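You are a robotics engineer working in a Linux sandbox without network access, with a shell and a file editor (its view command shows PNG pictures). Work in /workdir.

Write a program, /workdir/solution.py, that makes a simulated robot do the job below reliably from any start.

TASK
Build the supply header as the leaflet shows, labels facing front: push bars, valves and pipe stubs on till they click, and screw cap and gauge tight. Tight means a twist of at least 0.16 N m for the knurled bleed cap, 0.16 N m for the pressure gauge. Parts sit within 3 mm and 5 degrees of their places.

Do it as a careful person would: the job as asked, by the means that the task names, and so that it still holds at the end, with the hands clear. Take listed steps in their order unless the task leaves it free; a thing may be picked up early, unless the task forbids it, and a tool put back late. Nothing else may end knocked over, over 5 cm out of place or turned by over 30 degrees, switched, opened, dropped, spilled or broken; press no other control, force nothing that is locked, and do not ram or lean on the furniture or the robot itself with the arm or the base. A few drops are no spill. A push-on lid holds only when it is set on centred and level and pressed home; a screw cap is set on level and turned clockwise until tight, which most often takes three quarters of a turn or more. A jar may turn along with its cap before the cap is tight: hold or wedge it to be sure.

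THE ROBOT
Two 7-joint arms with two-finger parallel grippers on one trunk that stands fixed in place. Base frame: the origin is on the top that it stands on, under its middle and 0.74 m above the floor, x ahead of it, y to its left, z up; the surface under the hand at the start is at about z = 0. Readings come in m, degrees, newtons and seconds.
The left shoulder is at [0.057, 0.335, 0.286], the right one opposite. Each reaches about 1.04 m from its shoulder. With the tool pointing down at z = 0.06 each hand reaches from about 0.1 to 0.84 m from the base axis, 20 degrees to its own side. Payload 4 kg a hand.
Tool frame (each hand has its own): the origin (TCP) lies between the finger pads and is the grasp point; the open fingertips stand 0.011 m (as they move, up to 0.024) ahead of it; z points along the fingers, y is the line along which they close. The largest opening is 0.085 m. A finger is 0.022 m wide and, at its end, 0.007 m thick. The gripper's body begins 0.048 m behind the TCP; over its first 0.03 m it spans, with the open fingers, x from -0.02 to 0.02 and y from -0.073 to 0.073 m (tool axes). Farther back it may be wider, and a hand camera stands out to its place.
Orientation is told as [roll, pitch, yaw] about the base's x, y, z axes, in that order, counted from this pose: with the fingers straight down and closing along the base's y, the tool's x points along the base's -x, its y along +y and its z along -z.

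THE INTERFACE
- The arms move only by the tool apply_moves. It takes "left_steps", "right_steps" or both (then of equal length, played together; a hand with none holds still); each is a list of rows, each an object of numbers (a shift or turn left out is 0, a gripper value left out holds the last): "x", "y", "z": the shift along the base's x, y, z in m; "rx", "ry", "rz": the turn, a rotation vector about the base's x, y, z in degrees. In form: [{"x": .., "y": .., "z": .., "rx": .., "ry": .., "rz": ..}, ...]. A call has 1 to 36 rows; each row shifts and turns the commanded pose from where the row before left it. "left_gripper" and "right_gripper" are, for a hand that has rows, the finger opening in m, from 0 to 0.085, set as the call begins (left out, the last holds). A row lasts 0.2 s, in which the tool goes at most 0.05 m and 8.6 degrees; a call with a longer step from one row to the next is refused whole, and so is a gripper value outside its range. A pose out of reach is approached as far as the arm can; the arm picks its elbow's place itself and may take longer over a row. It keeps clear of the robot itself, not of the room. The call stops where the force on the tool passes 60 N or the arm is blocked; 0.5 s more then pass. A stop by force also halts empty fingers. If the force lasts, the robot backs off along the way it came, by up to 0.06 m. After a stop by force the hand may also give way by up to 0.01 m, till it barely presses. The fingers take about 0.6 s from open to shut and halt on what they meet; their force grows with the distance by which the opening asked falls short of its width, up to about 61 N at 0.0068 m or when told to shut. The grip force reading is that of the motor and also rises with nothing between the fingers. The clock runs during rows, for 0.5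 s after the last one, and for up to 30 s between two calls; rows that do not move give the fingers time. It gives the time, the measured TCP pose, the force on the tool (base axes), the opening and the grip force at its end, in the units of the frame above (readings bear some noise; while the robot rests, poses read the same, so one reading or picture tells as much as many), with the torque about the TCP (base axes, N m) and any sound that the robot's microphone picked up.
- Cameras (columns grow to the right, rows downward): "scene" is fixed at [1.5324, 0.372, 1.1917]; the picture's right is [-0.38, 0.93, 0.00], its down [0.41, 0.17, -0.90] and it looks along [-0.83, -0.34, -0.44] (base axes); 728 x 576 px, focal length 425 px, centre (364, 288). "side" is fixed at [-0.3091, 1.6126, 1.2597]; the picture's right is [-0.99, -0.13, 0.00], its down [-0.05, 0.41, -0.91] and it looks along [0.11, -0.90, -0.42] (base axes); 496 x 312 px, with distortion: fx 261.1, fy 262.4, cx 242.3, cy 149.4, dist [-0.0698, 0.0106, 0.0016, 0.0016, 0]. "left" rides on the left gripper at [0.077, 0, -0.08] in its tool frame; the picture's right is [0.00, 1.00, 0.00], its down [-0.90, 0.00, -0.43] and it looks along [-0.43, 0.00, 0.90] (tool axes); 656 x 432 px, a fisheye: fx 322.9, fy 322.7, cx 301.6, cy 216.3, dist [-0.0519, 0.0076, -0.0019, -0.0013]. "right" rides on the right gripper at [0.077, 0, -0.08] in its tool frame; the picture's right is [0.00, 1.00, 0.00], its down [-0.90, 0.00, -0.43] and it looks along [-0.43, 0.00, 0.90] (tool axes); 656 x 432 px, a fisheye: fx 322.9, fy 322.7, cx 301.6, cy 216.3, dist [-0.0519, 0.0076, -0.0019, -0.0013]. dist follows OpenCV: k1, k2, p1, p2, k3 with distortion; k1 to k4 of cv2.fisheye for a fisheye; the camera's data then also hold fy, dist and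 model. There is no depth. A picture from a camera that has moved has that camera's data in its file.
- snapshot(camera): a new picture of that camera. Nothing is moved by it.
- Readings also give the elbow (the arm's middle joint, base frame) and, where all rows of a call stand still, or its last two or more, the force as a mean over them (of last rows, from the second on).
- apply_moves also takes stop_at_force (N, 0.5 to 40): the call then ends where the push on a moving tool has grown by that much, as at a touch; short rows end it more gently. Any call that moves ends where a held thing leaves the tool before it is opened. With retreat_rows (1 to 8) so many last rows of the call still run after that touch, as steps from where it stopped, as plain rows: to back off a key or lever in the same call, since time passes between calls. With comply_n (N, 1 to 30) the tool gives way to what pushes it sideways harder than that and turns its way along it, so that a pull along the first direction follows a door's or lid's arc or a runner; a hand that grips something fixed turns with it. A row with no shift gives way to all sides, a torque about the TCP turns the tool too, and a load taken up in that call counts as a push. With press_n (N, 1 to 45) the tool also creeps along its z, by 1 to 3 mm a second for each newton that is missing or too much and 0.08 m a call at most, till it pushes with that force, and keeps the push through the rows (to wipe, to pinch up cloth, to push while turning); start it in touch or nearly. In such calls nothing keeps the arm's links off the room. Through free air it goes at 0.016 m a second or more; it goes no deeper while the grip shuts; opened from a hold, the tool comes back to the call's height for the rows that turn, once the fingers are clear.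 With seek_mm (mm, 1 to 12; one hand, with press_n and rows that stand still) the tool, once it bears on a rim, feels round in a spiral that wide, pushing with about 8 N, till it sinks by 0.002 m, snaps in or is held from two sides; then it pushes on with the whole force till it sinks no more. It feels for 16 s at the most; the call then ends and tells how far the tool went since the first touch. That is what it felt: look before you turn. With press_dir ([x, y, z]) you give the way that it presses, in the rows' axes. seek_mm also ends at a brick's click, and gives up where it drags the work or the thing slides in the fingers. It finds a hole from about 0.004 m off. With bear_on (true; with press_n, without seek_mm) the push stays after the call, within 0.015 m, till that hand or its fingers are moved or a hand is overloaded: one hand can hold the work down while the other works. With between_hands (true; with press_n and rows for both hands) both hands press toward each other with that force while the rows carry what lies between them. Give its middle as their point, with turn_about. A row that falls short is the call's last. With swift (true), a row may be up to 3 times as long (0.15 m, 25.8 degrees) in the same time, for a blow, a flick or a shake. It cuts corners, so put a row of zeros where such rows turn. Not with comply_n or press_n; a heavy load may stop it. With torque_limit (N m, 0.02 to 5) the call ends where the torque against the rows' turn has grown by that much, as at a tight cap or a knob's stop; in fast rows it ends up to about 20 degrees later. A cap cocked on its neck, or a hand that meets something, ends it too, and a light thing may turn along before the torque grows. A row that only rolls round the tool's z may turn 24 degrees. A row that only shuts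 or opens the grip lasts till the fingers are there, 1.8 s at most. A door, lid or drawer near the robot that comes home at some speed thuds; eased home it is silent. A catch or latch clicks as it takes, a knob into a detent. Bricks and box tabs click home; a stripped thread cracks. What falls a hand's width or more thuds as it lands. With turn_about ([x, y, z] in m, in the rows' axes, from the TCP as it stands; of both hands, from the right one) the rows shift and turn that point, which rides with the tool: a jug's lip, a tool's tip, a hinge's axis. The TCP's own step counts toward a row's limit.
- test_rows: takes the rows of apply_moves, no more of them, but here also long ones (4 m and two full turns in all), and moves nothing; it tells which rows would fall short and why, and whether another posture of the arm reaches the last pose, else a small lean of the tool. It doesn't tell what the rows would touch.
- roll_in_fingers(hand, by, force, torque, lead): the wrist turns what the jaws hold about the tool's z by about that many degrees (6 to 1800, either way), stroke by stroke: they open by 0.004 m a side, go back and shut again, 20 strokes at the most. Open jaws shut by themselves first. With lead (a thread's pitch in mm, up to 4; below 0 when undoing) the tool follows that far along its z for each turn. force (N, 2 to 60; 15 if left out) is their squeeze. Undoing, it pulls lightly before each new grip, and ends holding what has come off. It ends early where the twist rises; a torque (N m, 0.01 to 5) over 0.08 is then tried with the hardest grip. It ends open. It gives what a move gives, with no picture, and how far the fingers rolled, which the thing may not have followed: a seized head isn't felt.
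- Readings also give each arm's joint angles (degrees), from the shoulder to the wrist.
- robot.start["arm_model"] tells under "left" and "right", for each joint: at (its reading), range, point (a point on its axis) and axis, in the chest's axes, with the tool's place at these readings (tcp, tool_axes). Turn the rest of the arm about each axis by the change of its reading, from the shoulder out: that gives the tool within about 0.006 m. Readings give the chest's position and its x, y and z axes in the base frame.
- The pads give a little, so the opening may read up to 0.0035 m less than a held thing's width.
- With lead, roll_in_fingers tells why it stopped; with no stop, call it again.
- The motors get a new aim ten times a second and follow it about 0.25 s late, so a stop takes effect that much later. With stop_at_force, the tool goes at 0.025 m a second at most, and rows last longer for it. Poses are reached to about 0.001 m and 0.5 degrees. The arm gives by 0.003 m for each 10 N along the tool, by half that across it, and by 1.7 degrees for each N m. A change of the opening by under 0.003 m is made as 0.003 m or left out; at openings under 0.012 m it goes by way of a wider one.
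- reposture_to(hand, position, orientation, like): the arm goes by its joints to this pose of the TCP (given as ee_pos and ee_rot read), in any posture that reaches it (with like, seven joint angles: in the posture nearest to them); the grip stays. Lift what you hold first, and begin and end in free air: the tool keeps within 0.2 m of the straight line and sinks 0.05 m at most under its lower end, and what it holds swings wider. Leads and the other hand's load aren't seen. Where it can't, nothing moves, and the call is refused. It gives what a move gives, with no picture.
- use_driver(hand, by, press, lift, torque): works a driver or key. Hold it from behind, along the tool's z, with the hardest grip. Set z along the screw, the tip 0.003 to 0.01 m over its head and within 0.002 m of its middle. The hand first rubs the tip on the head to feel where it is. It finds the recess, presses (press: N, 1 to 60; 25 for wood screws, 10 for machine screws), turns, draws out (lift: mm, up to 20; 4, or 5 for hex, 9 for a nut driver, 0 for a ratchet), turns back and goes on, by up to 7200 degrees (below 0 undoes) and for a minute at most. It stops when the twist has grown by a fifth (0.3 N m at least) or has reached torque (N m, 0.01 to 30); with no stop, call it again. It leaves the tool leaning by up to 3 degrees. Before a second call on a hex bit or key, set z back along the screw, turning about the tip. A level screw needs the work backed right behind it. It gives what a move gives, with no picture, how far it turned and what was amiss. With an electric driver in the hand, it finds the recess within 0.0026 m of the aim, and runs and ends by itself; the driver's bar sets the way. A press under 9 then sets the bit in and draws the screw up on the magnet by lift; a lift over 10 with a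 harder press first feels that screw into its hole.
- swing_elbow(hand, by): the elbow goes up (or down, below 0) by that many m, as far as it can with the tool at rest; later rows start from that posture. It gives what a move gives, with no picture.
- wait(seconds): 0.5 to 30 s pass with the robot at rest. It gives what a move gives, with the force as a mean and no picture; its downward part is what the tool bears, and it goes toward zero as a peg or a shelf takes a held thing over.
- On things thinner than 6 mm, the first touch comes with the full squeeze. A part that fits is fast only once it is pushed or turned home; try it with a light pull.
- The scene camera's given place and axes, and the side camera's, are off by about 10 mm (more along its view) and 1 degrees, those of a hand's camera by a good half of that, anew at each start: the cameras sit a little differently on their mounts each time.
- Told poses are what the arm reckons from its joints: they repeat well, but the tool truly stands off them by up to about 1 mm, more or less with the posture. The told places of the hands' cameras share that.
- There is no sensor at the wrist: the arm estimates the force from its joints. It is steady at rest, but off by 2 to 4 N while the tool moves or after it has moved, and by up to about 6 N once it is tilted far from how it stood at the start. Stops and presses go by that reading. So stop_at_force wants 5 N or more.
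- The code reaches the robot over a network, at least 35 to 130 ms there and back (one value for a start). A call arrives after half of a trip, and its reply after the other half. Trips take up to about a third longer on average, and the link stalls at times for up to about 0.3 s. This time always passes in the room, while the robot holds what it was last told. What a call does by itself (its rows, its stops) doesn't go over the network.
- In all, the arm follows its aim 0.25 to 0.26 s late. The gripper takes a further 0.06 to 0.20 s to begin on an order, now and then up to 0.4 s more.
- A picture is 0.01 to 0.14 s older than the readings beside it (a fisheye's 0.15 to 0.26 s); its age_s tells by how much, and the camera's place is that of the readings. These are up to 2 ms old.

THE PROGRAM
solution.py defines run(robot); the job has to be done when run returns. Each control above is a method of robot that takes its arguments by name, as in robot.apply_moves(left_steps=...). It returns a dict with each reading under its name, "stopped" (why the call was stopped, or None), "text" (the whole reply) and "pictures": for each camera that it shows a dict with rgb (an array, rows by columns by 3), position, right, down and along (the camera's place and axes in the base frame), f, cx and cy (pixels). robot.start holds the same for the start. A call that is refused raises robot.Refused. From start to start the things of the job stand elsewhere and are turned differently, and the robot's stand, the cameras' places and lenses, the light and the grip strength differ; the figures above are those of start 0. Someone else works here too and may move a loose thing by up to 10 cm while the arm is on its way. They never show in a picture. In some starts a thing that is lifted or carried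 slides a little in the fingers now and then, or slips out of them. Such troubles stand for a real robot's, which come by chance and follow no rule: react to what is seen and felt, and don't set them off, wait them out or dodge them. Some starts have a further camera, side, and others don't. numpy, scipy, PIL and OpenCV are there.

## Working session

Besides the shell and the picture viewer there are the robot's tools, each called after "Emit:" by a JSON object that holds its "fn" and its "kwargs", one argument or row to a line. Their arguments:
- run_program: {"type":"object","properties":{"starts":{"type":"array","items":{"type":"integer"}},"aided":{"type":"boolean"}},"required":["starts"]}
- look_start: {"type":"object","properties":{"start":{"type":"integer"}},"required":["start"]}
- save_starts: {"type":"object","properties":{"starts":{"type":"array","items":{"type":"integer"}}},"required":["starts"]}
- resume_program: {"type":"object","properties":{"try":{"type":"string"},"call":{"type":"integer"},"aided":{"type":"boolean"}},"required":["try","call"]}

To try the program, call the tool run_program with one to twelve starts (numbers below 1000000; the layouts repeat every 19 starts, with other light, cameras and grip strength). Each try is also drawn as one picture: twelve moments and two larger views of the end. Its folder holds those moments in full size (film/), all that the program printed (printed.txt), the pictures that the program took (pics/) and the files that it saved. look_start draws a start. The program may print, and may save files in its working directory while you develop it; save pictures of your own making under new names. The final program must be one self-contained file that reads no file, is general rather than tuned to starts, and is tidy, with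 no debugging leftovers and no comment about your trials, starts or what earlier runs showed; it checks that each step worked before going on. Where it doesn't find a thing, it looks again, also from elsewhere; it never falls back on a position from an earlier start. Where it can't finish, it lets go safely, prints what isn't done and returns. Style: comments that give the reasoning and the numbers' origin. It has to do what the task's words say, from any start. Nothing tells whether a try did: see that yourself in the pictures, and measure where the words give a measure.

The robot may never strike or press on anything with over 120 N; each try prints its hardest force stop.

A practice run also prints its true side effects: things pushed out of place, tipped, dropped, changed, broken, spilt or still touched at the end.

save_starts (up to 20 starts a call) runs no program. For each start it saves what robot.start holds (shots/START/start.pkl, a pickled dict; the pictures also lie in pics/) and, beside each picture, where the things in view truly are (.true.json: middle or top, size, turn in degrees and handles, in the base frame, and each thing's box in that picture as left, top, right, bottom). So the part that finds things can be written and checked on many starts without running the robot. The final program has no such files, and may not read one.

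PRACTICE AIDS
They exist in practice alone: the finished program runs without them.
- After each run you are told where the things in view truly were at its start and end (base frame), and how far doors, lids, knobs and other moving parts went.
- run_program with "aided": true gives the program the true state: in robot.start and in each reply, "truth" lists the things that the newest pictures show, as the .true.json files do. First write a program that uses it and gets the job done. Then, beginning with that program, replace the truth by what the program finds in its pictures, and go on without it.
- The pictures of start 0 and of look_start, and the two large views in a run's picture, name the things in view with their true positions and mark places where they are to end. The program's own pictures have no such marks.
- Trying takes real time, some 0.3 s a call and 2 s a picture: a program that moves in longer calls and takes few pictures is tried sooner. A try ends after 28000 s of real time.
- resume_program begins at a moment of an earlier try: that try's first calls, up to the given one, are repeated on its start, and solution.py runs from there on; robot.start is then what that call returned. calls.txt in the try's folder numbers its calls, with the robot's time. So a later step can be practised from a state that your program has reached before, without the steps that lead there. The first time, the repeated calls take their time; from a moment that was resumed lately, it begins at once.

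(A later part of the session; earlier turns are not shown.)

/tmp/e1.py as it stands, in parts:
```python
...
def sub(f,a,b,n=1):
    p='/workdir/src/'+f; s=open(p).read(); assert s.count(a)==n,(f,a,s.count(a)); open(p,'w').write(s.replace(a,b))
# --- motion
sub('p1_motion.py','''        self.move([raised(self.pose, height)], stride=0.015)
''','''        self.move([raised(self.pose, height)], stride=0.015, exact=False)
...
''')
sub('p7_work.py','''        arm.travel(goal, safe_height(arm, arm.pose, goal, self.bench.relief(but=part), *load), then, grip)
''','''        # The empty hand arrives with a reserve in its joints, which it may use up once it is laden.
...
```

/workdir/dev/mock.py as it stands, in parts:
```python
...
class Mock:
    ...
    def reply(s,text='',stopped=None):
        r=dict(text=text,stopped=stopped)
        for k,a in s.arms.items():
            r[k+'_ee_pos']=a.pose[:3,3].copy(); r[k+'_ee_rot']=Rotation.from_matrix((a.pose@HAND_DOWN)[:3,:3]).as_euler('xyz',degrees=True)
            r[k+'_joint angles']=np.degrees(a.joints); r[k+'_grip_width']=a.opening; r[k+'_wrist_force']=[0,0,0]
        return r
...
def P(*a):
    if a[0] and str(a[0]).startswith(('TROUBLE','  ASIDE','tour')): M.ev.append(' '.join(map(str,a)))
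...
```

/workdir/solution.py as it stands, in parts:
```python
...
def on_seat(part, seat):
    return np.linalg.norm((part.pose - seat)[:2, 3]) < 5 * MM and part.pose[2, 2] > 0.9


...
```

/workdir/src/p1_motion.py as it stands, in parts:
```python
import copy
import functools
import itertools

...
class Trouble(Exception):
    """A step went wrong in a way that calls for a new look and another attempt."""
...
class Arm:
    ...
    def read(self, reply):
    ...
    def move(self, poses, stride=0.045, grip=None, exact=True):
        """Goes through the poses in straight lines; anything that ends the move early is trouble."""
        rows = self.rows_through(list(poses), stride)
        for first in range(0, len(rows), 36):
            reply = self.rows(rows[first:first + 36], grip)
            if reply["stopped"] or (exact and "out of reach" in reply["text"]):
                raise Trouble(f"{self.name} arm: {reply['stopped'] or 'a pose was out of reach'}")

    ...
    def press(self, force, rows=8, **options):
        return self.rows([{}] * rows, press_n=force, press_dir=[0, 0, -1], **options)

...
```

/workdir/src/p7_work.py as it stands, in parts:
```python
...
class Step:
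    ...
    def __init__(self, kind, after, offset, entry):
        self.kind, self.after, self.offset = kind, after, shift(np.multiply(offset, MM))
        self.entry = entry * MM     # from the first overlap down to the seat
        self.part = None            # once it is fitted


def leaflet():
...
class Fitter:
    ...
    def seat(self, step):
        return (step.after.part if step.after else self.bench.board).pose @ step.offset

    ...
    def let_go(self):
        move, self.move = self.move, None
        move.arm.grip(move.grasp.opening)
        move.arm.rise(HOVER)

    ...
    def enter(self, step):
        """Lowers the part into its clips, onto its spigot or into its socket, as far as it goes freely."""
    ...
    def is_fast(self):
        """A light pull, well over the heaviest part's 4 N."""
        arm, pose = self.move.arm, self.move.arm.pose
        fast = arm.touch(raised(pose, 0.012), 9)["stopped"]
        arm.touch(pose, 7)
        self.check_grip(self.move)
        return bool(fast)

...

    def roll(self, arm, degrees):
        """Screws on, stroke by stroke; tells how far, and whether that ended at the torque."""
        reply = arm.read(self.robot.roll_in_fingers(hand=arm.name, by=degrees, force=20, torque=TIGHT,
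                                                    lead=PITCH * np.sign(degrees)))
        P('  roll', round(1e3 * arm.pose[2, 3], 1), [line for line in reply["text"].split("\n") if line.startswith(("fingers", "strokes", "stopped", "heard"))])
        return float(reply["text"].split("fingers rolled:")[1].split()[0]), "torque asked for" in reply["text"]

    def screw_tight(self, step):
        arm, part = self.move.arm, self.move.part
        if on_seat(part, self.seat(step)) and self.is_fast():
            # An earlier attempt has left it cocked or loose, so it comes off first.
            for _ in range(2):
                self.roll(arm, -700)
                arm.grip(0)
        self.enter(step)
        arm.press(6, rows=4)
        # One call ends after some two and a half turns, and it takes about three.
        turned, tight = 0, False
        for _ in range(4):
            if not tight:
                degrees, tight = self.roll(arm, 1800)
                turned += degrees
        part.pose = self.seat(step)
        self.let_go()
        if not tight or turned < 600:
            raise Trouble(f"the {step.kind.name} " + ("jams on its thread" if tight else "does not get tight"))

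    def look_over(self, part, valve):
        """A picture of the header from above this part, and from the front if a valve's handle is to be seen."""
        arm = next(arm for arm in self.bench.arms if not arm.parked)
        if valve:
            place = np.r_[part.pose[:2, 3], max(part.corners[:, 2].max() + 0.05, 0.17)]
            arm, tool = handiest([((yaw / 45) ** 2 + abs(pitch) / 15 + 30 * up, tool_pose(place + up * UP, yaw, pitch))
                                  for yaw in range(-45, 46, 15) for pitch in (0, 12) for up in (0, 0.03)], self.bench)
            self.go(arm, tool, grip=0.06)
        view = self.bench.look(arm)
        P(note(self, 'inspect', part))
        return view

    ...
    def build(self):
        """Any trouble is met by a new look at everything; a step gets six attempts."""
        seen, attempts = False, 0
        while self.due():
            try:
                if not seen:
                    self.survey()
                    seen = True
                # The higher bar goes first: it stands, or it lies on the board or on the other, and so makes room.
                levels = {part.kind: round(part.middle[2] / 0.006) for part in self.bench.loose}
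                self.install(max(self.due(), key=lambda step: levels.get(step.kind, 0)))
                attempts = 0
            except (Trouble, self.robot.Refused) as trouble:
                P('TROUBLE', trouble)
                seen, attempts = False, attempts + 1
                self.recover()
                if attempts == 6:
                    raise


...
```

```bash
cd /workdir; cat src/p2_shapes.py
```

```text
# ----------------------------------------------------------------------------------------------
# Shapes (given in mm, as measured in calibrated close-up pictures)
# ----------------------------------------------------------------------------------------------

GREY, WOOD, BRASS, COPPER, RED, BLUE, BLACK, WHITE = range(8)


class Solid:
    """A convex piece of one colour: the planes of its faces, and points along its edges."""

    def __init__(self, corners, colour):
        self.corners, self.colour = np.array(corners, float) * MM, colour
        self.middle = self.corners.mean(axis=0)
        self.radius = np.linalg.norm(self.corners - self.middle, axis=1).max()
        hull = ConvexHull(self.corners)
        self.planes = np.unique(hull.equations.round(7), axis=0)
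        points, along, faces = [], [], []
        for face, corner in itertools.product(range(len(hull.simplices)), range(3)):
            other = hull.neighbors[face, corner]
            normals = hull.equations[[face, other], :3]
            if other > face and normals[0] @ normals[1] < 0.9999:
                start, end = self.corners[np.delete(hull.simplices[face], corner)]
                length = np.linalg.norm(end - start)
                count = int(np.ceil(length / max(2 * MM, length / 40)))
                points += [start + (end - start) * (i + 0.5) / count for i in range(count)]
                along += [(end - start) / length] * count
                faces += [normals] * count
        self.points, self.along, self.faces = np.array(points), np.array(along), np.array(faces)

    def moved(self, pose):
        other, rotation = copy.copy(self), pose[:3, :3].T
        other.corners, other.middle, other.points = (carry(pose, p) for p in (self.corners, self.middle, self.points))
        other.along, other.faces, other.planes = self.along @ rotation, self.faces @ rotation, self.planes @ inverse(pose)
        return other

    def depth(self, origin, rays):
        """How far these unit rays go till they meet it."""
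        depth = np.full(len(rays), np.inf)
        near = passing(origin, rays, self.middle, self.radius)
        if near.any():
            slope = rays[near] @ self.planes[:, :3].T + 1e-12
            reach = -(self.planes[:, :3] @ origin + self.planes[:, 3]) / slope
            enter = np.where(slope < 0, reach, 0).max(axis=1)
            leave = np.where(slope > 0, reach, np.inf).min(axis=1)
            depth[near] = np.where((enter < leave) & (enter > 0.02), enter, np.inf)    # not the camera's own case
        return depth


def passing(origin, rays, middle, radius):
    offset = middle - origin
    return offset @ offset - np.maximum(rays @ offset, 0) ** 2 < radius ** 2


def block(xs, ys, zs, colour):
    return Solid(list(itertools.product(xs, ys, zs)), colour)


def lathe(profile, colour, y=0.0):
    """A round piece about an upright axis, from pairs of height and diameter."""
    around = np.radians(np.arange(0, 360, 12))
    return Solid([(d / 2 * np.cos(a), y + d / 2 * np.sin(a), z) for z, d in profile for a in around], colour)


class Shape:
    """Solids in a thing's own frame: z up as it stands in the header, the origin under its foot."""

    def __init__(self, solids):
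        self.solids = solids
        self.corners = np.vstack([solid.corners for solid in solids])
        self.middle = (self.corners.min(axis=0) + self.corners.max(axis=0)) / 2
        self.radius = np.linalg.norm(self.corners - self.middle, axis=1).max()

    def skin(self):
        """Points all over it, closer together on its smaller pieces."""
        skin = []
        for solid in self.solids:
            halves = (solid.corners[:, None] + solid.corners).reshape(-1, 3) / 2
            points = np.vstack([solid.corners, solid.points, halves])
            cells = np.round(points / min(solid.radius / 5, 0.02))
            skin.append(points[np.unique(cells, axis=0, return_index=True)[1]])
        return np.vstack(skin)


class Thing:
    """A shape at a pose in the base frame."""

    def __init__(self, shape, pose):
        self.shape, self.pose = shape, pose

    @property
    def middle(self):
        return carry(self.pose, self.shape.middle)

    @property
    def corners(self):
        return carry(self.pose, self.shape.corners)

    def overlaps(self, other):
        """Seen from above, they share over a third of the smaller one's outline."""
        outlines = [cv2.convexHull(np.float32(thing.corners[:, :2] / MM)) for thing in (self, other)]
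        return cv2.intersectConvexConvex(*outlines)[0] > min(map(cv2.contourArea, outlines)) / 3


class Group(Thing):
    """Things that are fixed to each other, as one thing whose frame starts as the base's."""

    def __init__(self, things):
        super().__init__(Shape([solid.moved(thing.pose) for thing in things for solid in thing.shape.solids]), np.eye(4))


def cast(things, origin, rays):
    """The depth of what each ray meets first, and its colour; the table lies behind everything."""
    depth, colour = np.full(len(rays), np.inf), np.full(len(rays), GREY)
    for thing in things:
        near = np.flatnonzero(passing(origin, rays, thing.middle, thing.shape.radius))
        if len(near):
            start, local = carry(inverse(thing.pose), origin), rays[near] @ thing.pose[:3, :3]
            for solid in thing.shape.solids:
                met = solid.depth(start, local)
                first = met < depth[near]
                depth[near[first]], colour[near[first]] = met[first], solid.colour
    return depth, colour


# Every frame is chosen so that in the finished header its axes are the board's: labels and handles
# face -x, which is the front, and the nipples are at the -y end.
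ROWS = {RED: 42, BLUE: -42}         # x of the hot and the cold clips on the board
SPIGOTS, NIPPLE = (85, 28, -29), -83    # y on a bar
BOARD_TOP, CLIP_FLOOR, CAP_HEIGHT = 18, 24, 17.6


def board_shape():
    solids = [block((-80, 80), (-145, 145), (0, BOARD_TOP), WOOD)]
    for (colour, x), end in itertools.product(ROWS.items(), (1, -1)):
        solids.append(block((x - 18.4, x + 18.4), (90, 119) if end > 0 else (-124, -95), (18, CLIP_FLOOR), colour))
        tab = ((13.3, 24), (18.4, 24), (18.4, 44), (16.3, 44), (13.3, 40))
        solids += [Solid([(x + side * out, end * y, z) for out, z in tab for y in (99, 115)], colour)
                   for side in (1, -1)]
        wall = ((118.5, 24), (124, 24), (124, 35.6), (121, 35.6), (118.5, 32))
        solids.append(Solid([(x + out, end * y, z) for y, z in wall for out in (-12, 12)], colour))
    return Shape(solids)


def bar_shape(colour):
    section = ((13, 0), (13, 21.5), (8.8, 26))
    solids = [Solid([(side * x, y, z) for x, z in section for side in (1, -1) for y in (-118, 118)], BRASS),
              block((-13.2, -12.5), (-90, 90), (6, 18.7), colour),
              lathe([(26, 18), (32, 18)], BRASS, NIPPLE), lathe([(32, 9.8), (41.7, 9.8)], BRASS, NIPPLE)]
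    solids += [block((-7.5, 7.5), (y - 13, y + 13), (25.5, 26.2), colour) for y in (56.5, -0.5)]
    for y in SPIGOTS:
        solids += [lathe([(26, 20.7), (30.4, 20.7)], BRASS, y), lathe([(30.4, 15.2), (50, 15.2)], COPPER, y),
                   lathe([(49.5, 12.5), (50.1, 12.5)], BLACK, y)]
    return Shape(solids)


def valve_shape(colour):
    return Shape([lathe([(0, 25), (1, 27), (20, 27), (21.5, 23)], BRASS), lathe([(21.5, 23), (32.5, 23)], BRASS),
                  lathe([(32.5, 23), (34, 27), (49.5, 27), (51, 24)], BRASS), lathe([(51, 23), (54, 23)], colour),
                  block((-17, -10), (-3, 3), (24, 30), BRASS), block((-22, -17), (-4.8, 4.8), (11.7, 42.3), colour)])


def stub_shape(colour):
    return Shape([lathe([(0, 15), (62.3, 15)], colour), lathe([(62.3, 16.8), (69, 16.8), (70.8, 14)], BLACK)])


def cap_shape():
    return Shape([lathe([(0, 28), (16.5, 28), (CAP_HEIGHT, 26)], BRASS)])


def gauge_shape():
    return Shape([lathe([(0, 27), (18, 27)], BRASS), lathe([(18, 41.8), (34, 41.8), (34.8, 40.2)], BLACK),
                  lathe([(34.3, 38.6), (34.9, 38.6)], WHITE)])


def fingertip(opening):
    """How far the fingertips stand ahead of the TCP: they swing on links 57 mm long."""
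    return (np.sqrt(57 ** 2 - (opening / MM / 2 - 5.5) ** 2) - 32.5) * MM


@functools.cache
def hand_shape(opening):
    """Gripper, camera and wrist in the tool's frame, for an opening in whole mm."""
    inner, tip = opening / 2, fingertip(opening * MM) / MM
    finger = [(11, inner, tip), (11, inner + 7.5, tip), (11, inner + 13, tip - 7), (11, inner + 13, tip - 38),
              (11, inner, tip - 38)]
    links = [(13, inner, tip - 38), (14, inner + 31, tip - 42), (17, 63 + opening / 15, -60 - opening / 4),
             (19, 45, -88), (19, 3, -72)]
    solids = [Solid([(face * x, side * y, z) for x, y, z in piece for face in (1, -1)], BLACK)
              for piece in (finger, links) for side in (1, -1)]
    palm = Solid([(x, side * y, z) for x in (-16, 16) for side in (1, -1) for y, z in ((20, -47), (42, -80), (38, -100))],
                 BLACK)
    return Shape(solids + [palm, lathe([(-100, 78), (-310, 80)], BLACK), block((-56, -30), (-19, 19), (-119, -81), BLACK),
                           block((63, 100), (-20, 20), (-116, -80), BLACK), block((38, 85), (-30, 30), (-166, -100), BLACK)])


class Kind:
    """A sort of part: its shape, the colours that mark it, and the ways in which it can rest."""

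    def __init__(self, name, shape, marks, rests, yaws, is_round=False):
        self.name, self.shape, self.marks, self.yaws, self.round = name, shape, marks, yaws, is_round
        self.colours = sorted({solid.colour for solid in shape.solids})
        # Each rest is its pose on a level top, with the middle over the origin.
        self.rests = []
        for rest in rests:
            middle, lowest = carry(rest, shape.middle), carry(rest, shape.corners)[:, 2].min()
            self.rests.append(shift(-middle[0], -middle[1], rest[2, 3] - lowest) @ rest)


class Part(Thing):
    def __init__(self, kind, pose):
        super().__init__(kind.shape, pose)
        self.kind = kind
        self.measured = True    # not so once it has been set down


STANDING, LYING, HEADFIRST = np.eye(4), turn("x", 90), turn("x", 180)
BOARD = Kind("board", board_shape(), (RED, BLUE), [STANDING], range(0, 360, 6))
RACK = Kind("rack", Shape([block((-47, 47), (-72, 72), (0, 24), WOOD)]), (), [STANDING], range(0, 180, 6))
BASES = (BOARD, RACK)
CAP = Kind("bleed cap", cap_shape(), (), [STANDING, LYING, HEADFIRST], range(0, 180, 20), is_round=True)
GAUGE = Kind("gauge", gauge_shape(), (WHITE,), [STANDING, LYING, HEADFIRST], range(0, 360, 20), is_round=True)
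BAR, VALVE, STUB = {}, {}, {}
for hue, word in ((RED, "red"), (BLUE, "blue")):
    BAR[hue] = Kind(word + " bar", bar_shape(hue), (COPPER, hue), [STANDING, turn("y", 90), turn("y", -90)],
                    range(0, 360, 4))
    # A lying valve mostly rolls till its handle touches the top, 22 degrees below level; it can also
    # lie on the handle, or stop on the way.
    VALVE[hue] = Kind(word + " valve", valve_shape(hue), (hue,),
                      [STANDING, *(LYING @ turn("z", roll) for roll in (22, 158, 90, -34, -90, -146)), HEADFIRST],
                      range(0, 360, 12))
    # The rack's holes are 19 mm deep.
    STUB[hue] = Kind(word + " stub", stub_shape(hue), (hue,), [STANDING, shift(0, 0, -19 * MM), LYING],
                     range(0, 360, 10), is_round=True)
```

```bash
cd /workdir; cat src/p4_search.py
```

```text
# ----------------------------------------------------------------------------------------------
# Finding things in a set of pictures
# ----------------------------------------------------------------------------------------------

TALLEST = 0.28      # the leaflet's height
UNSEEN = 0.15       # anything else that no camera sees past; the neighbours' kits are 0.11 m high at most


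def lattice(low, high, step):
    return np.stack(np.meshgrid(*(np.arange(a, b, step) for a, b in zip(low, high)), indexing="ij"), axis=-1)


def balance(views):
    """Learns how each camera shows the grey table, which fills most of the space before the robot."""
    ground = lattice((0.1, -0.3, 0), (0.46, 0.8, MM), 0.01).reshape(-1, 3)
    for arm in {view.arm for view in views}:
        rgb = np.vstack([view.image[view.find(ground)[1]] for view in views if view.arm is arm])
        tint = hues(rgb, np.median(rgb, axis=0))[:, :2]
        plain = np.linalg.norm(tint - np.median(tint, axis=0), axis=1) < 0.08
        arm.grey = np.percentile(rgb[plain], 60, axis=0)     # above the median, because of the shadows


@functools.cache
def template(kind, rest):
    """What a cloud holds round a thing that rests in this way.

    Gives a few points well inside it and then, for all its colours together and for each mark,
    points with the share of twelve eyes above it that would see these colours along their rays.
    """
    thing = Thing(kind.shape, kind.rests[rest])
    top = Thing(Shape([block((-300, 300), (-300, 300), (-30, 0), GREY)]), np.eye(4))
    low, high = thing.corners.min(axis=0) * [1, 1, 0], thing.corners.max(axis=0)
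    points = lattice(low - [0.012, 0.012, -0.002], high + [0.012, 0.012, 0.005], (np.prod(high - low) / 4000) ** (1 / 3)).reshape(-1, 3)
    points = np.random.default_rng(0).permutation(points)
    seen = []
    for azimuth in range(0, 360, 30):
        eye = carry(turn("z", azimuth), np.array([0.25 if azimuth % 60 else 0.1, 0, 0.3]))
        seen.append(cast([thing, top], eye, (points - eye) / np.linalg.norm(points - eye, axis=1, keepdims=True))[1])
    samples = []
    for colours in [kind.colours] + [[mark] for mark in kind.marks]:
        share = np.isin(seen, colours).mean(axis=0)
        chosen = np.flatnonzero(share > 0 if samples else share >= 0)[:400]
        samples.append((colours, points[chosen], share[chosen]))
    return points[np.isin(seen, kind.colours).all(axis=0)][:24], samples


class Cloud:
    """For each cell of space over the table: the share of the pictures that show each colour there.

    A colour that all the pictures agree on belongs to a thing at that very place, whereas the prints
    on the leaflet and all else behind a cell differ from one picture to the next.
    """

    def __init__(self, views, low, high, step):
        self.low, self.step = np.array(low), step
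        self.points = lattice(low, high, step)
        self.shares = np.zeros(self.points.shape[:3] + (8,), np.float32)
        count = np.zeros(self.points.shape[:3], np.float32)
        for view in views:
            seen, where = view.find(self.points)
            # Far and slanting views say less: their weight halves at 0.35 m.
            weight = 1 / (1 + (np.linalg.norm(self.points[seen] - view.pose[:3, 3], axis=1) / 0.35) ** 4)
            self.shares[seen] += cv2.blur(view.colours(view.image), (3, 3))[where] * np.float32(weight)[:, None]
            count[seen] += weight
        self.shares /= count[..., None] + 0.1

    def cells(self, points):
        index = np.int32((points - self.low) / self.step + 0.5)
        return tuple(np.clip(index[..., k], 0, self.shares.shape[k] - 1) for k in range(3))

    def guesses(self, kind, rest, spots):
        """The best distinct poses for this rest on any of these spots, each with a likeness up to 1."""
        inside, samples = template(kind, rest)
        layers = [self.shares[..., colours].sum(axis=-1) for colours, _, _ in samples]
        spots = spots[layers[0][self.cells(spots + inside.mean(axis=0) * UP)] > 0.35]
        yaws = kind.yaws[:1] if kind.round and abs(kind.rests[rest][2, 2]) > 0.9 else kind.yaws
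        found = []
        for yaw in yaws:
            spun = turn("z", yaw)
            places = spots[(layers[0][self.cells(spots[:, None] + carry(spun, inside))] > 0.35).mean(axis=1) > 0.75]
            likeness = np.ones(len(places))
            for layer, (_, points, share) in zip(layers, samples):
                there = layer[self.cells(places[:, None] + carry(spun, points))]
                if layer is layers[0]:
                    # The share has to fall off round the thing too, which it doesn't on a wide surface.
                    there, share = there - there.mean(axis=1, keepdims=True), share - share.mean()
                    likeness *= 2 * there @ share / ((there ** 2).sum(axis=1) + share @ share)
                else:
                    # How much of a mark shows depends on the views, so only its pattern counts.
                    likeness *= np.sqrt((there @ share + 1) / (np.linalg.norm(there, axis=1) * np.linalg.norm(share) + 3))
            found.append(np.c_[likeness, places, np.full(len(places), yaw)])
        found, best = np.vstack(found), []
        while len(found) and len(best) < 16:
            top = found[np.argmax(found[:, 0])]
            best.append((top[0], Part(kind, shift(top[1:4]) @ turn("z", top[4]) @ kind.rests[rest])))
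            found = found[(np.linalg.norm(found[:, 1:3] - top[1:3], axis=1) > 0.015)
                          | (np.abs(wrapped(found[:, 4] - top[4])) > 50)]
        return best


def nearest_views(views, thing, count):
    showing = [view for view in views if view.find(thing.middle[None])[0][0]]
    return sorted(showing, key=lambda view: np.linalg.norm(view.pose[:3, 3] - thing.middle))[:count]


def agreement(part, others, views):
    """How well (0 to 1) the pictures show a part's colours where it would have them, and only there."""
    samples = template(part.kind, 0)[1]
    points = carry(part.pose @ inverse(part.kind.rests[0]), np.vstack([points for _, points, _ in samples]))
    drawn, shown = [np.zeros((0, 8))], [np.zeros((0, 8))]
    for view in views:
        seen, where = view.find(points)
        rays = points[seen] - view.pose[:3, 3]
        rays /= np.linalg.norm(rays, axis=1, keepdims=True)
        (depth, colour), (other_depth, other_colour) = (cast(group, view.pose[:3, 3], rays) for group in ([part], others))
        # Where something else of like colour shows instead, the pixel says nothing about this part.
        telling = (depth < other_depth) | ~np.isin(other_colour, part.kind.colours)
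        # Nor does a dial that is turned away from the light, and so is as grey as the table.
        telling &= (colour != WHITE) | (part.pose[2, 2] > 0.7)
        drawn.append(np.eye(8)[np.where(depth < other_depth, colour, GREY)[telling]])
        shown.append(view.colours(view.image[where][telling]))
    drawn, shown, overlaps = np.vstack(drawn), np.vstack(shown), []
    for colours, _, _ in samples:
        due, there = (pixels[:, colours].sum(axis=1) for pixels in (drawn, shown))
        # A twentieth of the pixels are put down to the wrong colour, so a hidden mark tells nothing.
        doubt = 8 + 0.05 * drawn[:, part.kind.colours].sum()
        overlaps.append((2 * due @ there + doubt) / (due.sum() + there.sum() + doubt + 2))
    return np.prod(overlaps) ** (1 / len(overlaps))


def handle_turn(valve, others, views):
    """How far to turn a valve about its axis to have its handle where the pictures show it.

    A fit of edges finds the handle only from some 15 degrees off, so here it is tried all round. A place
    gains where the handle's colour shows and loses where it doesn't; a hidden one does neither.
    """
    *body, _, handle = valve.shape.solids
    things, yaws = others + [Thing(Shape(body), valve.pose)], np.arange(-180, 180, 5)
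    inside = handle.middle + 0.7 * (handle.points - handle.middle)
    points = np.array([carry(valve.pose @ turn("z", yaw), inside) for yaw in yaws])
    scores = -np.interp(np.abs(yaws), (0, 30, 180), (0, 0.1, 0.11))    # of like places, the nearest
    for view in views:
        (seen, where), eye, votes = view.find(points), view.pose[:3, 3], np.zeros(points.shape[:2])
        distance = np.linalg.norm(points[seen] - eye, axis=1)
        depth, colour = cast(things, eye, (points[seen] - eye) / distance[:, None])
        shown = view.colours(view.image[where])[:, handle.colour]
        votes[seen] = (shown - 0.35) * ((depth > distance) & (colour != handle.colour))
        scores += votes.mean(axis=1)
    return yaws[np.argmax(scores)]


def fit_part(part, others, views, *how):
    """A fit, which is done over if an upright valve's handle then shows somewhere else."""
    edges = fit(part, others, views, *how)
    if part.kind in VALVE.values() and abs(part.pose[2, 2]) > 0.9:
        yaw = handle_turn(part, others, views)
        if abs(yaw) > 10:
            P('      handle', yaw)
            part.pose = part.pose @ turn("z", yaw)
            edges = fit(part, others, views, *how)
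    return edges


def settle(part, others, views, fallen):
    """Fits a guess, and gives its shares of edges and colours met.

    It rests level, unless it may have fallen and fits clearly better rolled or propped on something.
    """
    edges = fit_part(part, others, views, (6, 6, 0, 0, 0, 12))
    if fallen and edges < 0.75:
        free = Part(part.kind, part.pose)
        free_edges = fit(free, others, views, (6, 6, 6, 20, 20, 12), (12, 8, 6, 4, 2))
        if free_edges > edges + 0.1 and free.corners[:, 2].min() > -2 * MM:
            part.pose, edges = free.pose, free_edges
    return edges, agreement(part, others, views)


def slid(part, others, view, pads):
    """A held part's pose as a picture shows it: it may have slid along the pads or swung between them."""
    near = Part(part.kind, part.pose)
    edges = fit(near, others, [view], (0.3, 0.3, 5, 0.3, 8, 1), (8, 4, 2, 2), pads)
    colours = agreement(near, others, [view])
    if edges > 0.5 or colours > 0.8:
        # Seen from one side only, less than this can't be told from the error of the fit.
        return near.pose if edges > 0.5 and not close(pads, near.pose @ inverse(part.pose) @ pads, 3, 5) else part.pose
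    # It isn't near where it was, or is poorly lit: only a clearly better fit farther off tells which.
    tries = [(edges * colours + 0.2, part.pose)]
    for x, z in itertools.product(range(-30, 31, 10), range(0, 31, 10)):
        far = Part(part.kind, pads @ shift(x * MM, 0, z * MM) @ inverse(pads) @ part.pose)
        met = fit(far, others, [view], (5, 0.3, 5, 0.3, 12, 1), (16, 8, 4, 2, 2), pads)
        tries.append((met * agreement(far, others, [view]), far.pose))
    P('      slid?', round(edges, 2), round(colours, 2), round(max(t[0] for t in tries[1:]), 2))
    return max(tries, key=lambda entry: entry[0])[1]


def tell_ends(cap, others, views):
    """Turns a cap end for end if most pictures call for that, as its outline is the same either way."""
    around, radii = np.meshgrid(np.radians(range(0, 360, 20)), np.arange(3, 12.1, 0.5))
    face = np.stack([radii * np.cos(around), radii * np.sin(around), np.full(radii.shape, CAP_HEIGHT)], axis=-1) * MM
    flipped, votes = cap.pose @ shift(0, 0, CAP_HEIGHT * MM) @ HEADFIRST, 0
    for view, (pose, side) in itertools.product(views, ((cap.pose, 1), (flipped, -1))):
        points, eye = carry(pose, face).reshape(-1, 3), view.pose[:3, 3]
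        (seen, where), distance = view.find(points), np.linalg.norm(points - eye, axis=1)
        if (seen.all() and angle(eye - cap.middle, pose[:3, 2]) < 60
                and (cast(others, eye, (points - eye) / distance[:, None])[0] > distance).all()):
            light = np.log(view.image[where].sum(axis=1) + 10).reshape(radii.shape)
            # The wall of the bore (13 mm wide) is darker than the rim by 0.2 at least; the closed end is even to 0.1.
            contrast = np.median(light[radii[:, 0] > 8.9].mean(axis=0) - light[radii[:, 0] < 7.6].min(axis=0))
            votes += side * np.sign(contrast - 0.15)
            P('      ends', side, round(contrast, 2))
    if votes > 0:
        cap.pose = flipped


def search(cloud, views, wanted, known, fallen=False):
    """Finds parts of one shape, apart from the known things; the wanted kinds are listed as often as they occur."""
    spots = cloud.points[:, :, 0].reshape(-1, 3).copy()
    spots[:, 2] = Relief(known).under(spots)
    # The board and the rack stand on the table; a part may also be on one of them.
    spots = spots[spots[:, 2] < (MM if wanted[0] in BASES else 0.025)]
    guesses = [guess for kind in dict.fromkeys(wanted) for rest in range(len(kind.rests))
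               for guess in cloud.guesses(kind, rest, spots)]
    guesses = [part for likeness, part in sorted(guesses, key=lambda guess: -guess[0]) if likeness > 0.25]
    found, misses = [], 0
    while len(found) < len(wanted) and misses < 6:
        guesses = [part for part in guesses if nearest_views(views, part, 1)
                   and not any(part.overlaps(other) for other in known + found
                               if (other.kind in BASES) == (part.kind in BASES))]
        if not guesses:
            break
        # The best guess and its rivals for the same place are each fitted; the pictures then decide.
        rivals = [part for part in guesses if part.overlaps(guesses[0])][:8]
        near = nearest_views(views, rivals[0], 6)
        edges, colours = np.transpose([settle(part, known + found, near, fallen) for part in rivals])
        best = np.argmax(colours ** 2 * edges)
        P('   ', rivals[best].kind.name, best, np.round([colours[best], edges[best]], 2), rivals[best].middle.round(3), rivals[best].pose[2, :3].round(1))
        # True parts rate over 0.6 in both, look-alikes meet a quarter of the edges at most. The board
        # is looked for before the cameras are calibrated, when few edges can meet.
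        if colours[best] > 0.5 and (edges[best] > 0.4 or wanted[0] is BOARD):
            found.append(rivals[best])
        else:
            guesses, misses = [part for part in guesses if part not in rivals], misses + 1
    if wanted == [CAP] and found:
        tell_ends(found[0], known, nearest_views(views, found[0], 9))
    if len(set(wanted)) > 1 and found:
        # Red and blue are dealt out together, which also settles a bar that lies on its label.
        likeness = [[agreement(Part(kind, part.pose), known, nearest_views(views, part, 6)) for kind in wanted]
                    for part in found]
        found = [Part(wanted[j], found[i].pose) for i, j in zip(*linear_sum_assignment(likeness, maximize=True))]
    return found


class Relief:
    """How high things stand over each cell of the table: whatever is above that can come straight down."""

    CORNER, CELL, SIZE = np.array([-0.3, -0.9]), 2 * MM, (620, 1100)

    def __init__(self, things, others=0.0):
        heights = np.zeros(self.SIZE, np.float32)
        solids = [carry(thing.pose, solid.corners) for thing in things for solid in thing.shape.solids]
        for corners in sorted(solids, key=lambda corners: corners[:, 2].max()):
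            outline = cv2.convexHull(np.int32(16 * (corners[:, 1::-1] - self.CORNER[::-1]) / self.CELL))
            cv2.fillConvexPoly(heights, outline, float(corners[:, 2].max()), shift=4)
        self.maps = {0: np.maximum(heights, others)}

    def under(self, points, margin=0):
        """The height under each point, with all things grown by so many mm sideways and a third of that up."""
        if margin not in self.maps:
            disc = cv2.getStructuringElement(cv2.MORPH_ELLIPSE, (margin + 1, margin + 1))
            self.maps[margin] = cv2.dilate(self.maps[0] + np.float32(self.maps[0] > 0) * (margin / 3 * MM), disc)
        cells = np.clip(np.int32((points[..., :2] - self.CORNER) / self.CELL + 0.5), 0, np.subtract(self.SIZE, 1))
        return self.maps[margin][cells[..., 0], cells[..., 1]]

    def gap(self, points, margin):
        """By how much these points clear everything within so many mm of them."""
        return np.min(points[:, 2] - self.under(points, margin))


def carve(views, known):
    """The heights, cell by cell of a relief, of all that is not known: the leaflet, a neighbour's things.

    Space is free wherever a camera looks through it at the bare table. A spot of the table counts as
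    bare only if it is grey from most sides, as one picture alone may take a shaded sheet for it.
    """
    step = 4 * Relief.CELL
    ground = lattice((*Relief.CORNER, 0), (*(Relief.CORNER + np.multiply(Relief.SIZE, Relief.CELL) - MM), MM), step)[:, :, 0]
    plain, votes = [], np.zeros(ground.shape[:2] + (3,))
    for view in views:
        colours = cv2.blur(view.colours(view.image), (3, 3))
        plain.append((colours[..., GREY] > 0.4) | view.covered(known, 3))
        seen, where = view.find(ground)
        weight = 1 / (1 + (np.linalg.norm(ground[seen] - view.pose[:3, 3], axis=1) / 0.45) ** 4)
        votes[seen] += weight[:, None] * np.c_[plain[-1][where], colours[where][:, WHITE], np.ones(len(weight))]
    bare, white = votes[..., 0] > 0.55 * votes[..., 2] + 0.05, votes[..., 1] / (votes[..., 2] + 0.01)
    # A leaflet hides all the table behind it, but leans back by 29 degrees from its foot. It is white
    # but for its prints, which a closing by 25 cells (0.2 m) takes in.
    leaflet = ndimage.maximum_filter(ndimage.grey_closing(ndimage.uniform_filter(white, 9), (9, 25)) > 0.12, 9)
    heights, rise = np.zeros(bare.shape), np.zeros(bare.shape[1])
    for row in range(len(bare)):
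        rise = np.where(bare[row], 0, rise + step / np.tan(np.radians(29)))
        heights[row] = np.where(leaflet[row], np.minimum(rise, TALLEST), UNSEEN * ~bare[row])
    for z in np.arange(step, TALLEST, step):
        cells = np.argwhere(heights > z)
        points = ground[tuple(cells.T)] + z * UP
        for view, grey in zip(views, plain):
            eye = view.pose[:3, 3]
            seen, where = view.find(points)
            behind = eye + (points[seen] - eye) * eye[2] / max(eye[2] - z, MM)
            behind = np.clip(np.int32((behind[:, :2] - Relief.CORNER) / step + 0.5), 0, np.subtract(bare.shape, 1))
            heights[tuple(cells[seen][grey[where] & bare[tuple(behind.T)]].T)] = z
    # One step high is a seam or a shadow. What is left gets a step more all round, for the coarse cells.
    heights = ndimage.maximum_filter(np.where(heights > step, heights + step, 0), 2)
    return np.float32(heights.repeat(4, axis=0).repeat(4, axis=1))
```

```bash
cd /workdir; cat > /tmp/e20.py <<'EOF'
exec(open('/tmp/e1.py').read().split('# --- motion')[0])
sub('p7_work.py','''        self.part = None            # once it is fitted
''','''        self.part = None            # once it is fitted
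        self.screwed = 0.0          # degrees since it was set on its thread
''')
s=open('/workdir/src/p7_work.py').read()
a=s.index('    def screw_tight(self, step):'); b=s.index('    def look_over(')
s=s[:a]+'''    def screw_tight(self, step):
        arm, part = self.move.arm, self.move.part
        # What an earlier attempt has left on its thread is never lifted, as that would pull the bar out of its clips.
        if not (on_seat(part, self.seat(step)) and self.is_fast()):
            self.enter(step)
            arm.press(6, rows=4)
            step.screwed = 0.0
        # One call ends after some two and a half turns, and it takes about three.
        tight = any(self.roll(arm, step, 1800) for _ in range(4))
        cocked = tight and step.screwed < 600
        if cocked:
            self.roll(arm, step, -abs(step.screwed) - 90)
        part.pose = self.seat(step)
        self.let_go()
        if cocked or not tight:
            raise Trouble(f"the {step.kind.name} " + ("jams on its thread" if cocked else "does not get tight"))

'''+s[b:]
open('/workdir/src/p7_work.py','w').write(s)
sub('p7_work.py','''    def roll(self, arm, degrees):
        """Screws on, stroke by stroke; tells how far, and whether that ended at the torque."""
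''','''    def roll(self, arm, step, degrees):
        """Screws on or off, stroke by stroke, and tells whether that ended at the torque."""
''')
sub('p7_work.py','''        return float(reply["text"].split("fingers rolled:")[1].split()[0]), "torque asked for" in reply["text"]
''','''        step.screwed += float(reply["text"].split("fingers rolled:")[1].split()[0])
        return "torque asked for" in reply["text"]
''')
sub('p7_work.py','''                P('TROUBLE', trouble)
''','''                P('TROUBLE', trouble)
                print(f"Looking again: {trouble}.")
''')
sub('p1_motion.py','''import copy
import functools
''','''"""Builds the supply header in the leaflet's order.

Both hands' cameras first go round the board. Models of the parts are fitted to these pictures, which
also calibrates the cameras and maps how high everything else stands. For each step a planner then
picks the part, the arm and the grasp; a part that lies, or that can't be fitted in any grasp that
it offers, is first set down in a better way. Each grasp is checked by the opening and in a picture,
each push by its click, each thread by its torque, and each fitted part in another picture.
"""
import copy
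import functools
''')
EOF
python3 /tmp/e20.py; export OMP_NUM_THREADS=1 OPENBLAS_NUM_THREADS=1; python3 dev/build.py final; awk 'length>120{print FILENAME":"FNR": "length}' solution.py; head -5 runs/019_start188/calls.txt | cut -c1-300; cat dev/mock.py | head -60; cat dev/tail.py
```

```text
2031 lines
solution.py:310: 122
solution.py:381: 122
solution.py:457: 121
solution.py:539: 122
solution.py:541: 122
solution.py:542: 125
solution.py:763: 121
solution.py:830: 136
solution.py:887: 122
solution.py:912: 122
solution.py:1079: 125
solution.py:1415: 122
solution.py:1595: 124
solution.py:1670: 121
solution.py:1972: 121
solution.py:2026: 122
1 3.2 s test_rows
2 7.1 s apply_moves
3 7.2 s test_rows
4 8.5 s apply_moves
5 9.6 s wait
exec(open('/workdir/dev/lib.py').read())
import collections,traceback
class Mock:
    class Refused(Exception): pass
    def __init__(s,start):
        s.start=start; s.arms={k:Arm(s,k) for k in('left','right')}; s.n=collections.Counter(); s.t=0; s.width=.03; s.F=None; s.ev=[]
    def reply(s,text='',stopped=None):
        r=dict(text=text,stopped=stopped)
        for k,a in s.arms.items():
            r[k+'_ee_pos']=a.pose[:3,3].copy(); r[k+'_ee_rot']=Rotation.from_matrix((a.pose@HAND_DOWN)[:3,:3]).as_euler('xyz',degrees=True)
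            r[k+'_joint angles']=np.degrees(a.joints); r[k+'_grip_width']=a.opening; r[k+'_wrist_force']=[0,0,0]
        return r
    def apply_moves(s,**k):
        h='left' if 'left_steps' in k else 'right'; a=s.arms[h]; text=''; rows=k[h+'_steps']; assert 0<len(rows)<=36
        for r in rows:
            v=np.array([r.get(c,0) for c in('x','y','z','rx','ry','rz')],float); assert np.linalg.norm(v[:3])<=.05 and np.linalg.norm(v[3:])<=8.6
            v[3:]=np.radians(v[3:]); p=stepped(a.pose,v); q=a.solve(p,a.joints); s.t+=.2
            if q is None: text='out of reach'; break
            a.pose,a.joints=p,q
        if h+'_gripper' in k: g=k[h+'_gripper']; a.opening=g if g>0 or rows!=[{}] else s.width-.001
        if k.get('press_n',0)>20: text+='\nheard: snap'
        s.t+=.6; return s.reply(text)
    def test_rows(s,**k): return dict(text='')
    def wait(s,seconds): return s.reply()
    def reposture_to(s,hand,position,orientation,like):
        a=s.arms[hand]; a.pose=tool_pose(position,orientation[2]); a.joints=np.radians(like); s.ev.append('RP'+hand[0]+('!LOAD' if s.F.move else '')); return s.reply()
    def roll_in_fingers(s,hand,**k):
        a=s.arms[hand]; a.opening+=.01; return s.reply('fingers rolled: 1000.0\nstopped: torque asked for')
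def P(*a):
    if a[0] and str(a[0]).startswith(('TROUBLE','  ASIDE','tour')): M.ev.append(' '.join(map(str,a)))
for n in('note','inhand','fmt','offseat','glance','maydrop'): globals()[n]=lambda *a:None
def describe(m):
    M.width=m.grasp.width if m.grasp else 0; M.ev.append(m.part.kind.name.split()[-1][0]+m.arm.name[0].upper()+'FSTUH'[m.how].replace('F','')); M.last=m
    if m.how==SHOVE: M.shove=m
rng=np.random.default_rng(0)
Bench.look=lambda B,arm:None
Bench.confirm=Bench.locate=lambda *a,**k:None
Bench.sight_header=lambda *a,**k:None
Bench.measure=lambda B,p,v:(1,0,5*(rng.random()<.3))
Fitter.feel_out=lambda *a:None
_c=cheapest
def cheapest(moves,B):
    m=_c(moves,B)
    if m and m.how==TURN: M.width=m.grasp.width
    return m
def survey(B,seats):
    if B.board is None: B.board,B.loose,B.clutter=B0.board,B0.loose,B0.clutter
    B.tour(B.board.middle[1]) if 0 else [0]
    try: B.tour(B.board.middle[1])
    except AttributeError: pass
    m=getattr(M,'shove',None)
    if m: m.part.pose=shift((m.tools[-1]-m.tools[0])[:3,3])@m.part.pose; M.shove=None
Bench.survey=survey
for f in sys.argv[1:]:
    B0,V,T=loadbench(f); M=Mock(B0.robot.start); M.F=F=Fitter(M); t0=time.time()
    try:
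        F.build()
        for a in F.bench.arms: a.park()
    except Trouble as e: M.ev.append('STOP '+str(e))
    print(f[-3:],round(B0.board.pose[1,3],2),'cpu',round(time.time()-t0),'sim',round(M.t),' '.join(M.ev),flush=True)

_run=run
def run(robot):
    global SPY
    SPY=Spy(robot)
    try: _run(SPY)
    finally:
        pickle.dump(REC,open('rec.pkl','wb')); P('real',round(time.time()-T0))
```

```bash
cd /workdir; awk 'length>120{print FNR": "$0}' solution.py; grep -n -E "^\s*(if|else|for|try|except|elif).*:\s*$" -A1 solution.py | grep -E "pass$" | head
```

```text
310:         """Upright under the wrist, and so high that a change of posture, which may sink by 0.05 m, clears the leaflet."""
381:         other.along, other.faces, other.planes = self.along @ rotation, self.faces @ rotation, self.planes @ inverse(pose)
457:         super().__init__(Shape([solid.moved(thing.pose) for thing in things for solid in thing.shape.solids]), np.eye(4))
539:     palm = Solid([(x, side * y, z) for x in (-16, 16) for side in (1, -1) for y, z in ((20, -47), (42, -80), (38, -100))],
541:     return Shape(solids + [palm, lathe([(-100, 78), (-310, 80)], BLACK), block((-56, -30), (-19, 19), (-119, -81), BLACK),
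542:                            block((63, 100), (-20, 20), (-116, -80), BLACK), block((38, 85), (-30, 30), (-166, -100), BLACK)])
763:         points, out, offsets, strengths = map(np.concatenate, zip(*(view.edges(thing, others, reach) for view in views)))
830:     points = lattice(low - [0.012, 0.012, -0.002], high + [0.012, 0.012, 0.005], (np.prod(high - low) / 4000) ** (1 / 3)).reshape(-1, 3)
887:                     likeness *= np.sqrt((there @ share + 1) / (np.linalg.norm(there, axis=1) * np.linalg.norm(share) + 3))
912:         (depth, colour), (other_depth, other_colour) = (cast(group, view.pose[:3, 3], rays) for group in ([part], others))
1079:     ground = lattice((*Relief.CORNER, 0), (*(Relief.CORNER + np.multiply(Relief.SIZE, Relief.CELL) - MM), MM), step)[:, :, 0]
1415:     """So many poses for each of a kind's rests, given by its index, on the table or the board and with room all round."""
1595:             cost += 2 * askew + height / 10 + abs(pitch) / 20 + crowding(relief, np.vstack([carry(t, hand) for t in tools]))
1670:     steps = [*bars.values(), Step(GAUGE, bars[BLUE], (0, NIPPLE, 31.6), 10), Step(CAP, bars[RED], (0, NIPPLE, 31.6), 10)]
1972:         places = [place for place in resting_places(move.part, bench, bench.relief(but=move.part)) if key in place.tools]
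2026:         print(f"Stopped: {trouble}. Not fitted:", ", ".join(step.kind.name for step in fitter.steps if step.part is None))
```

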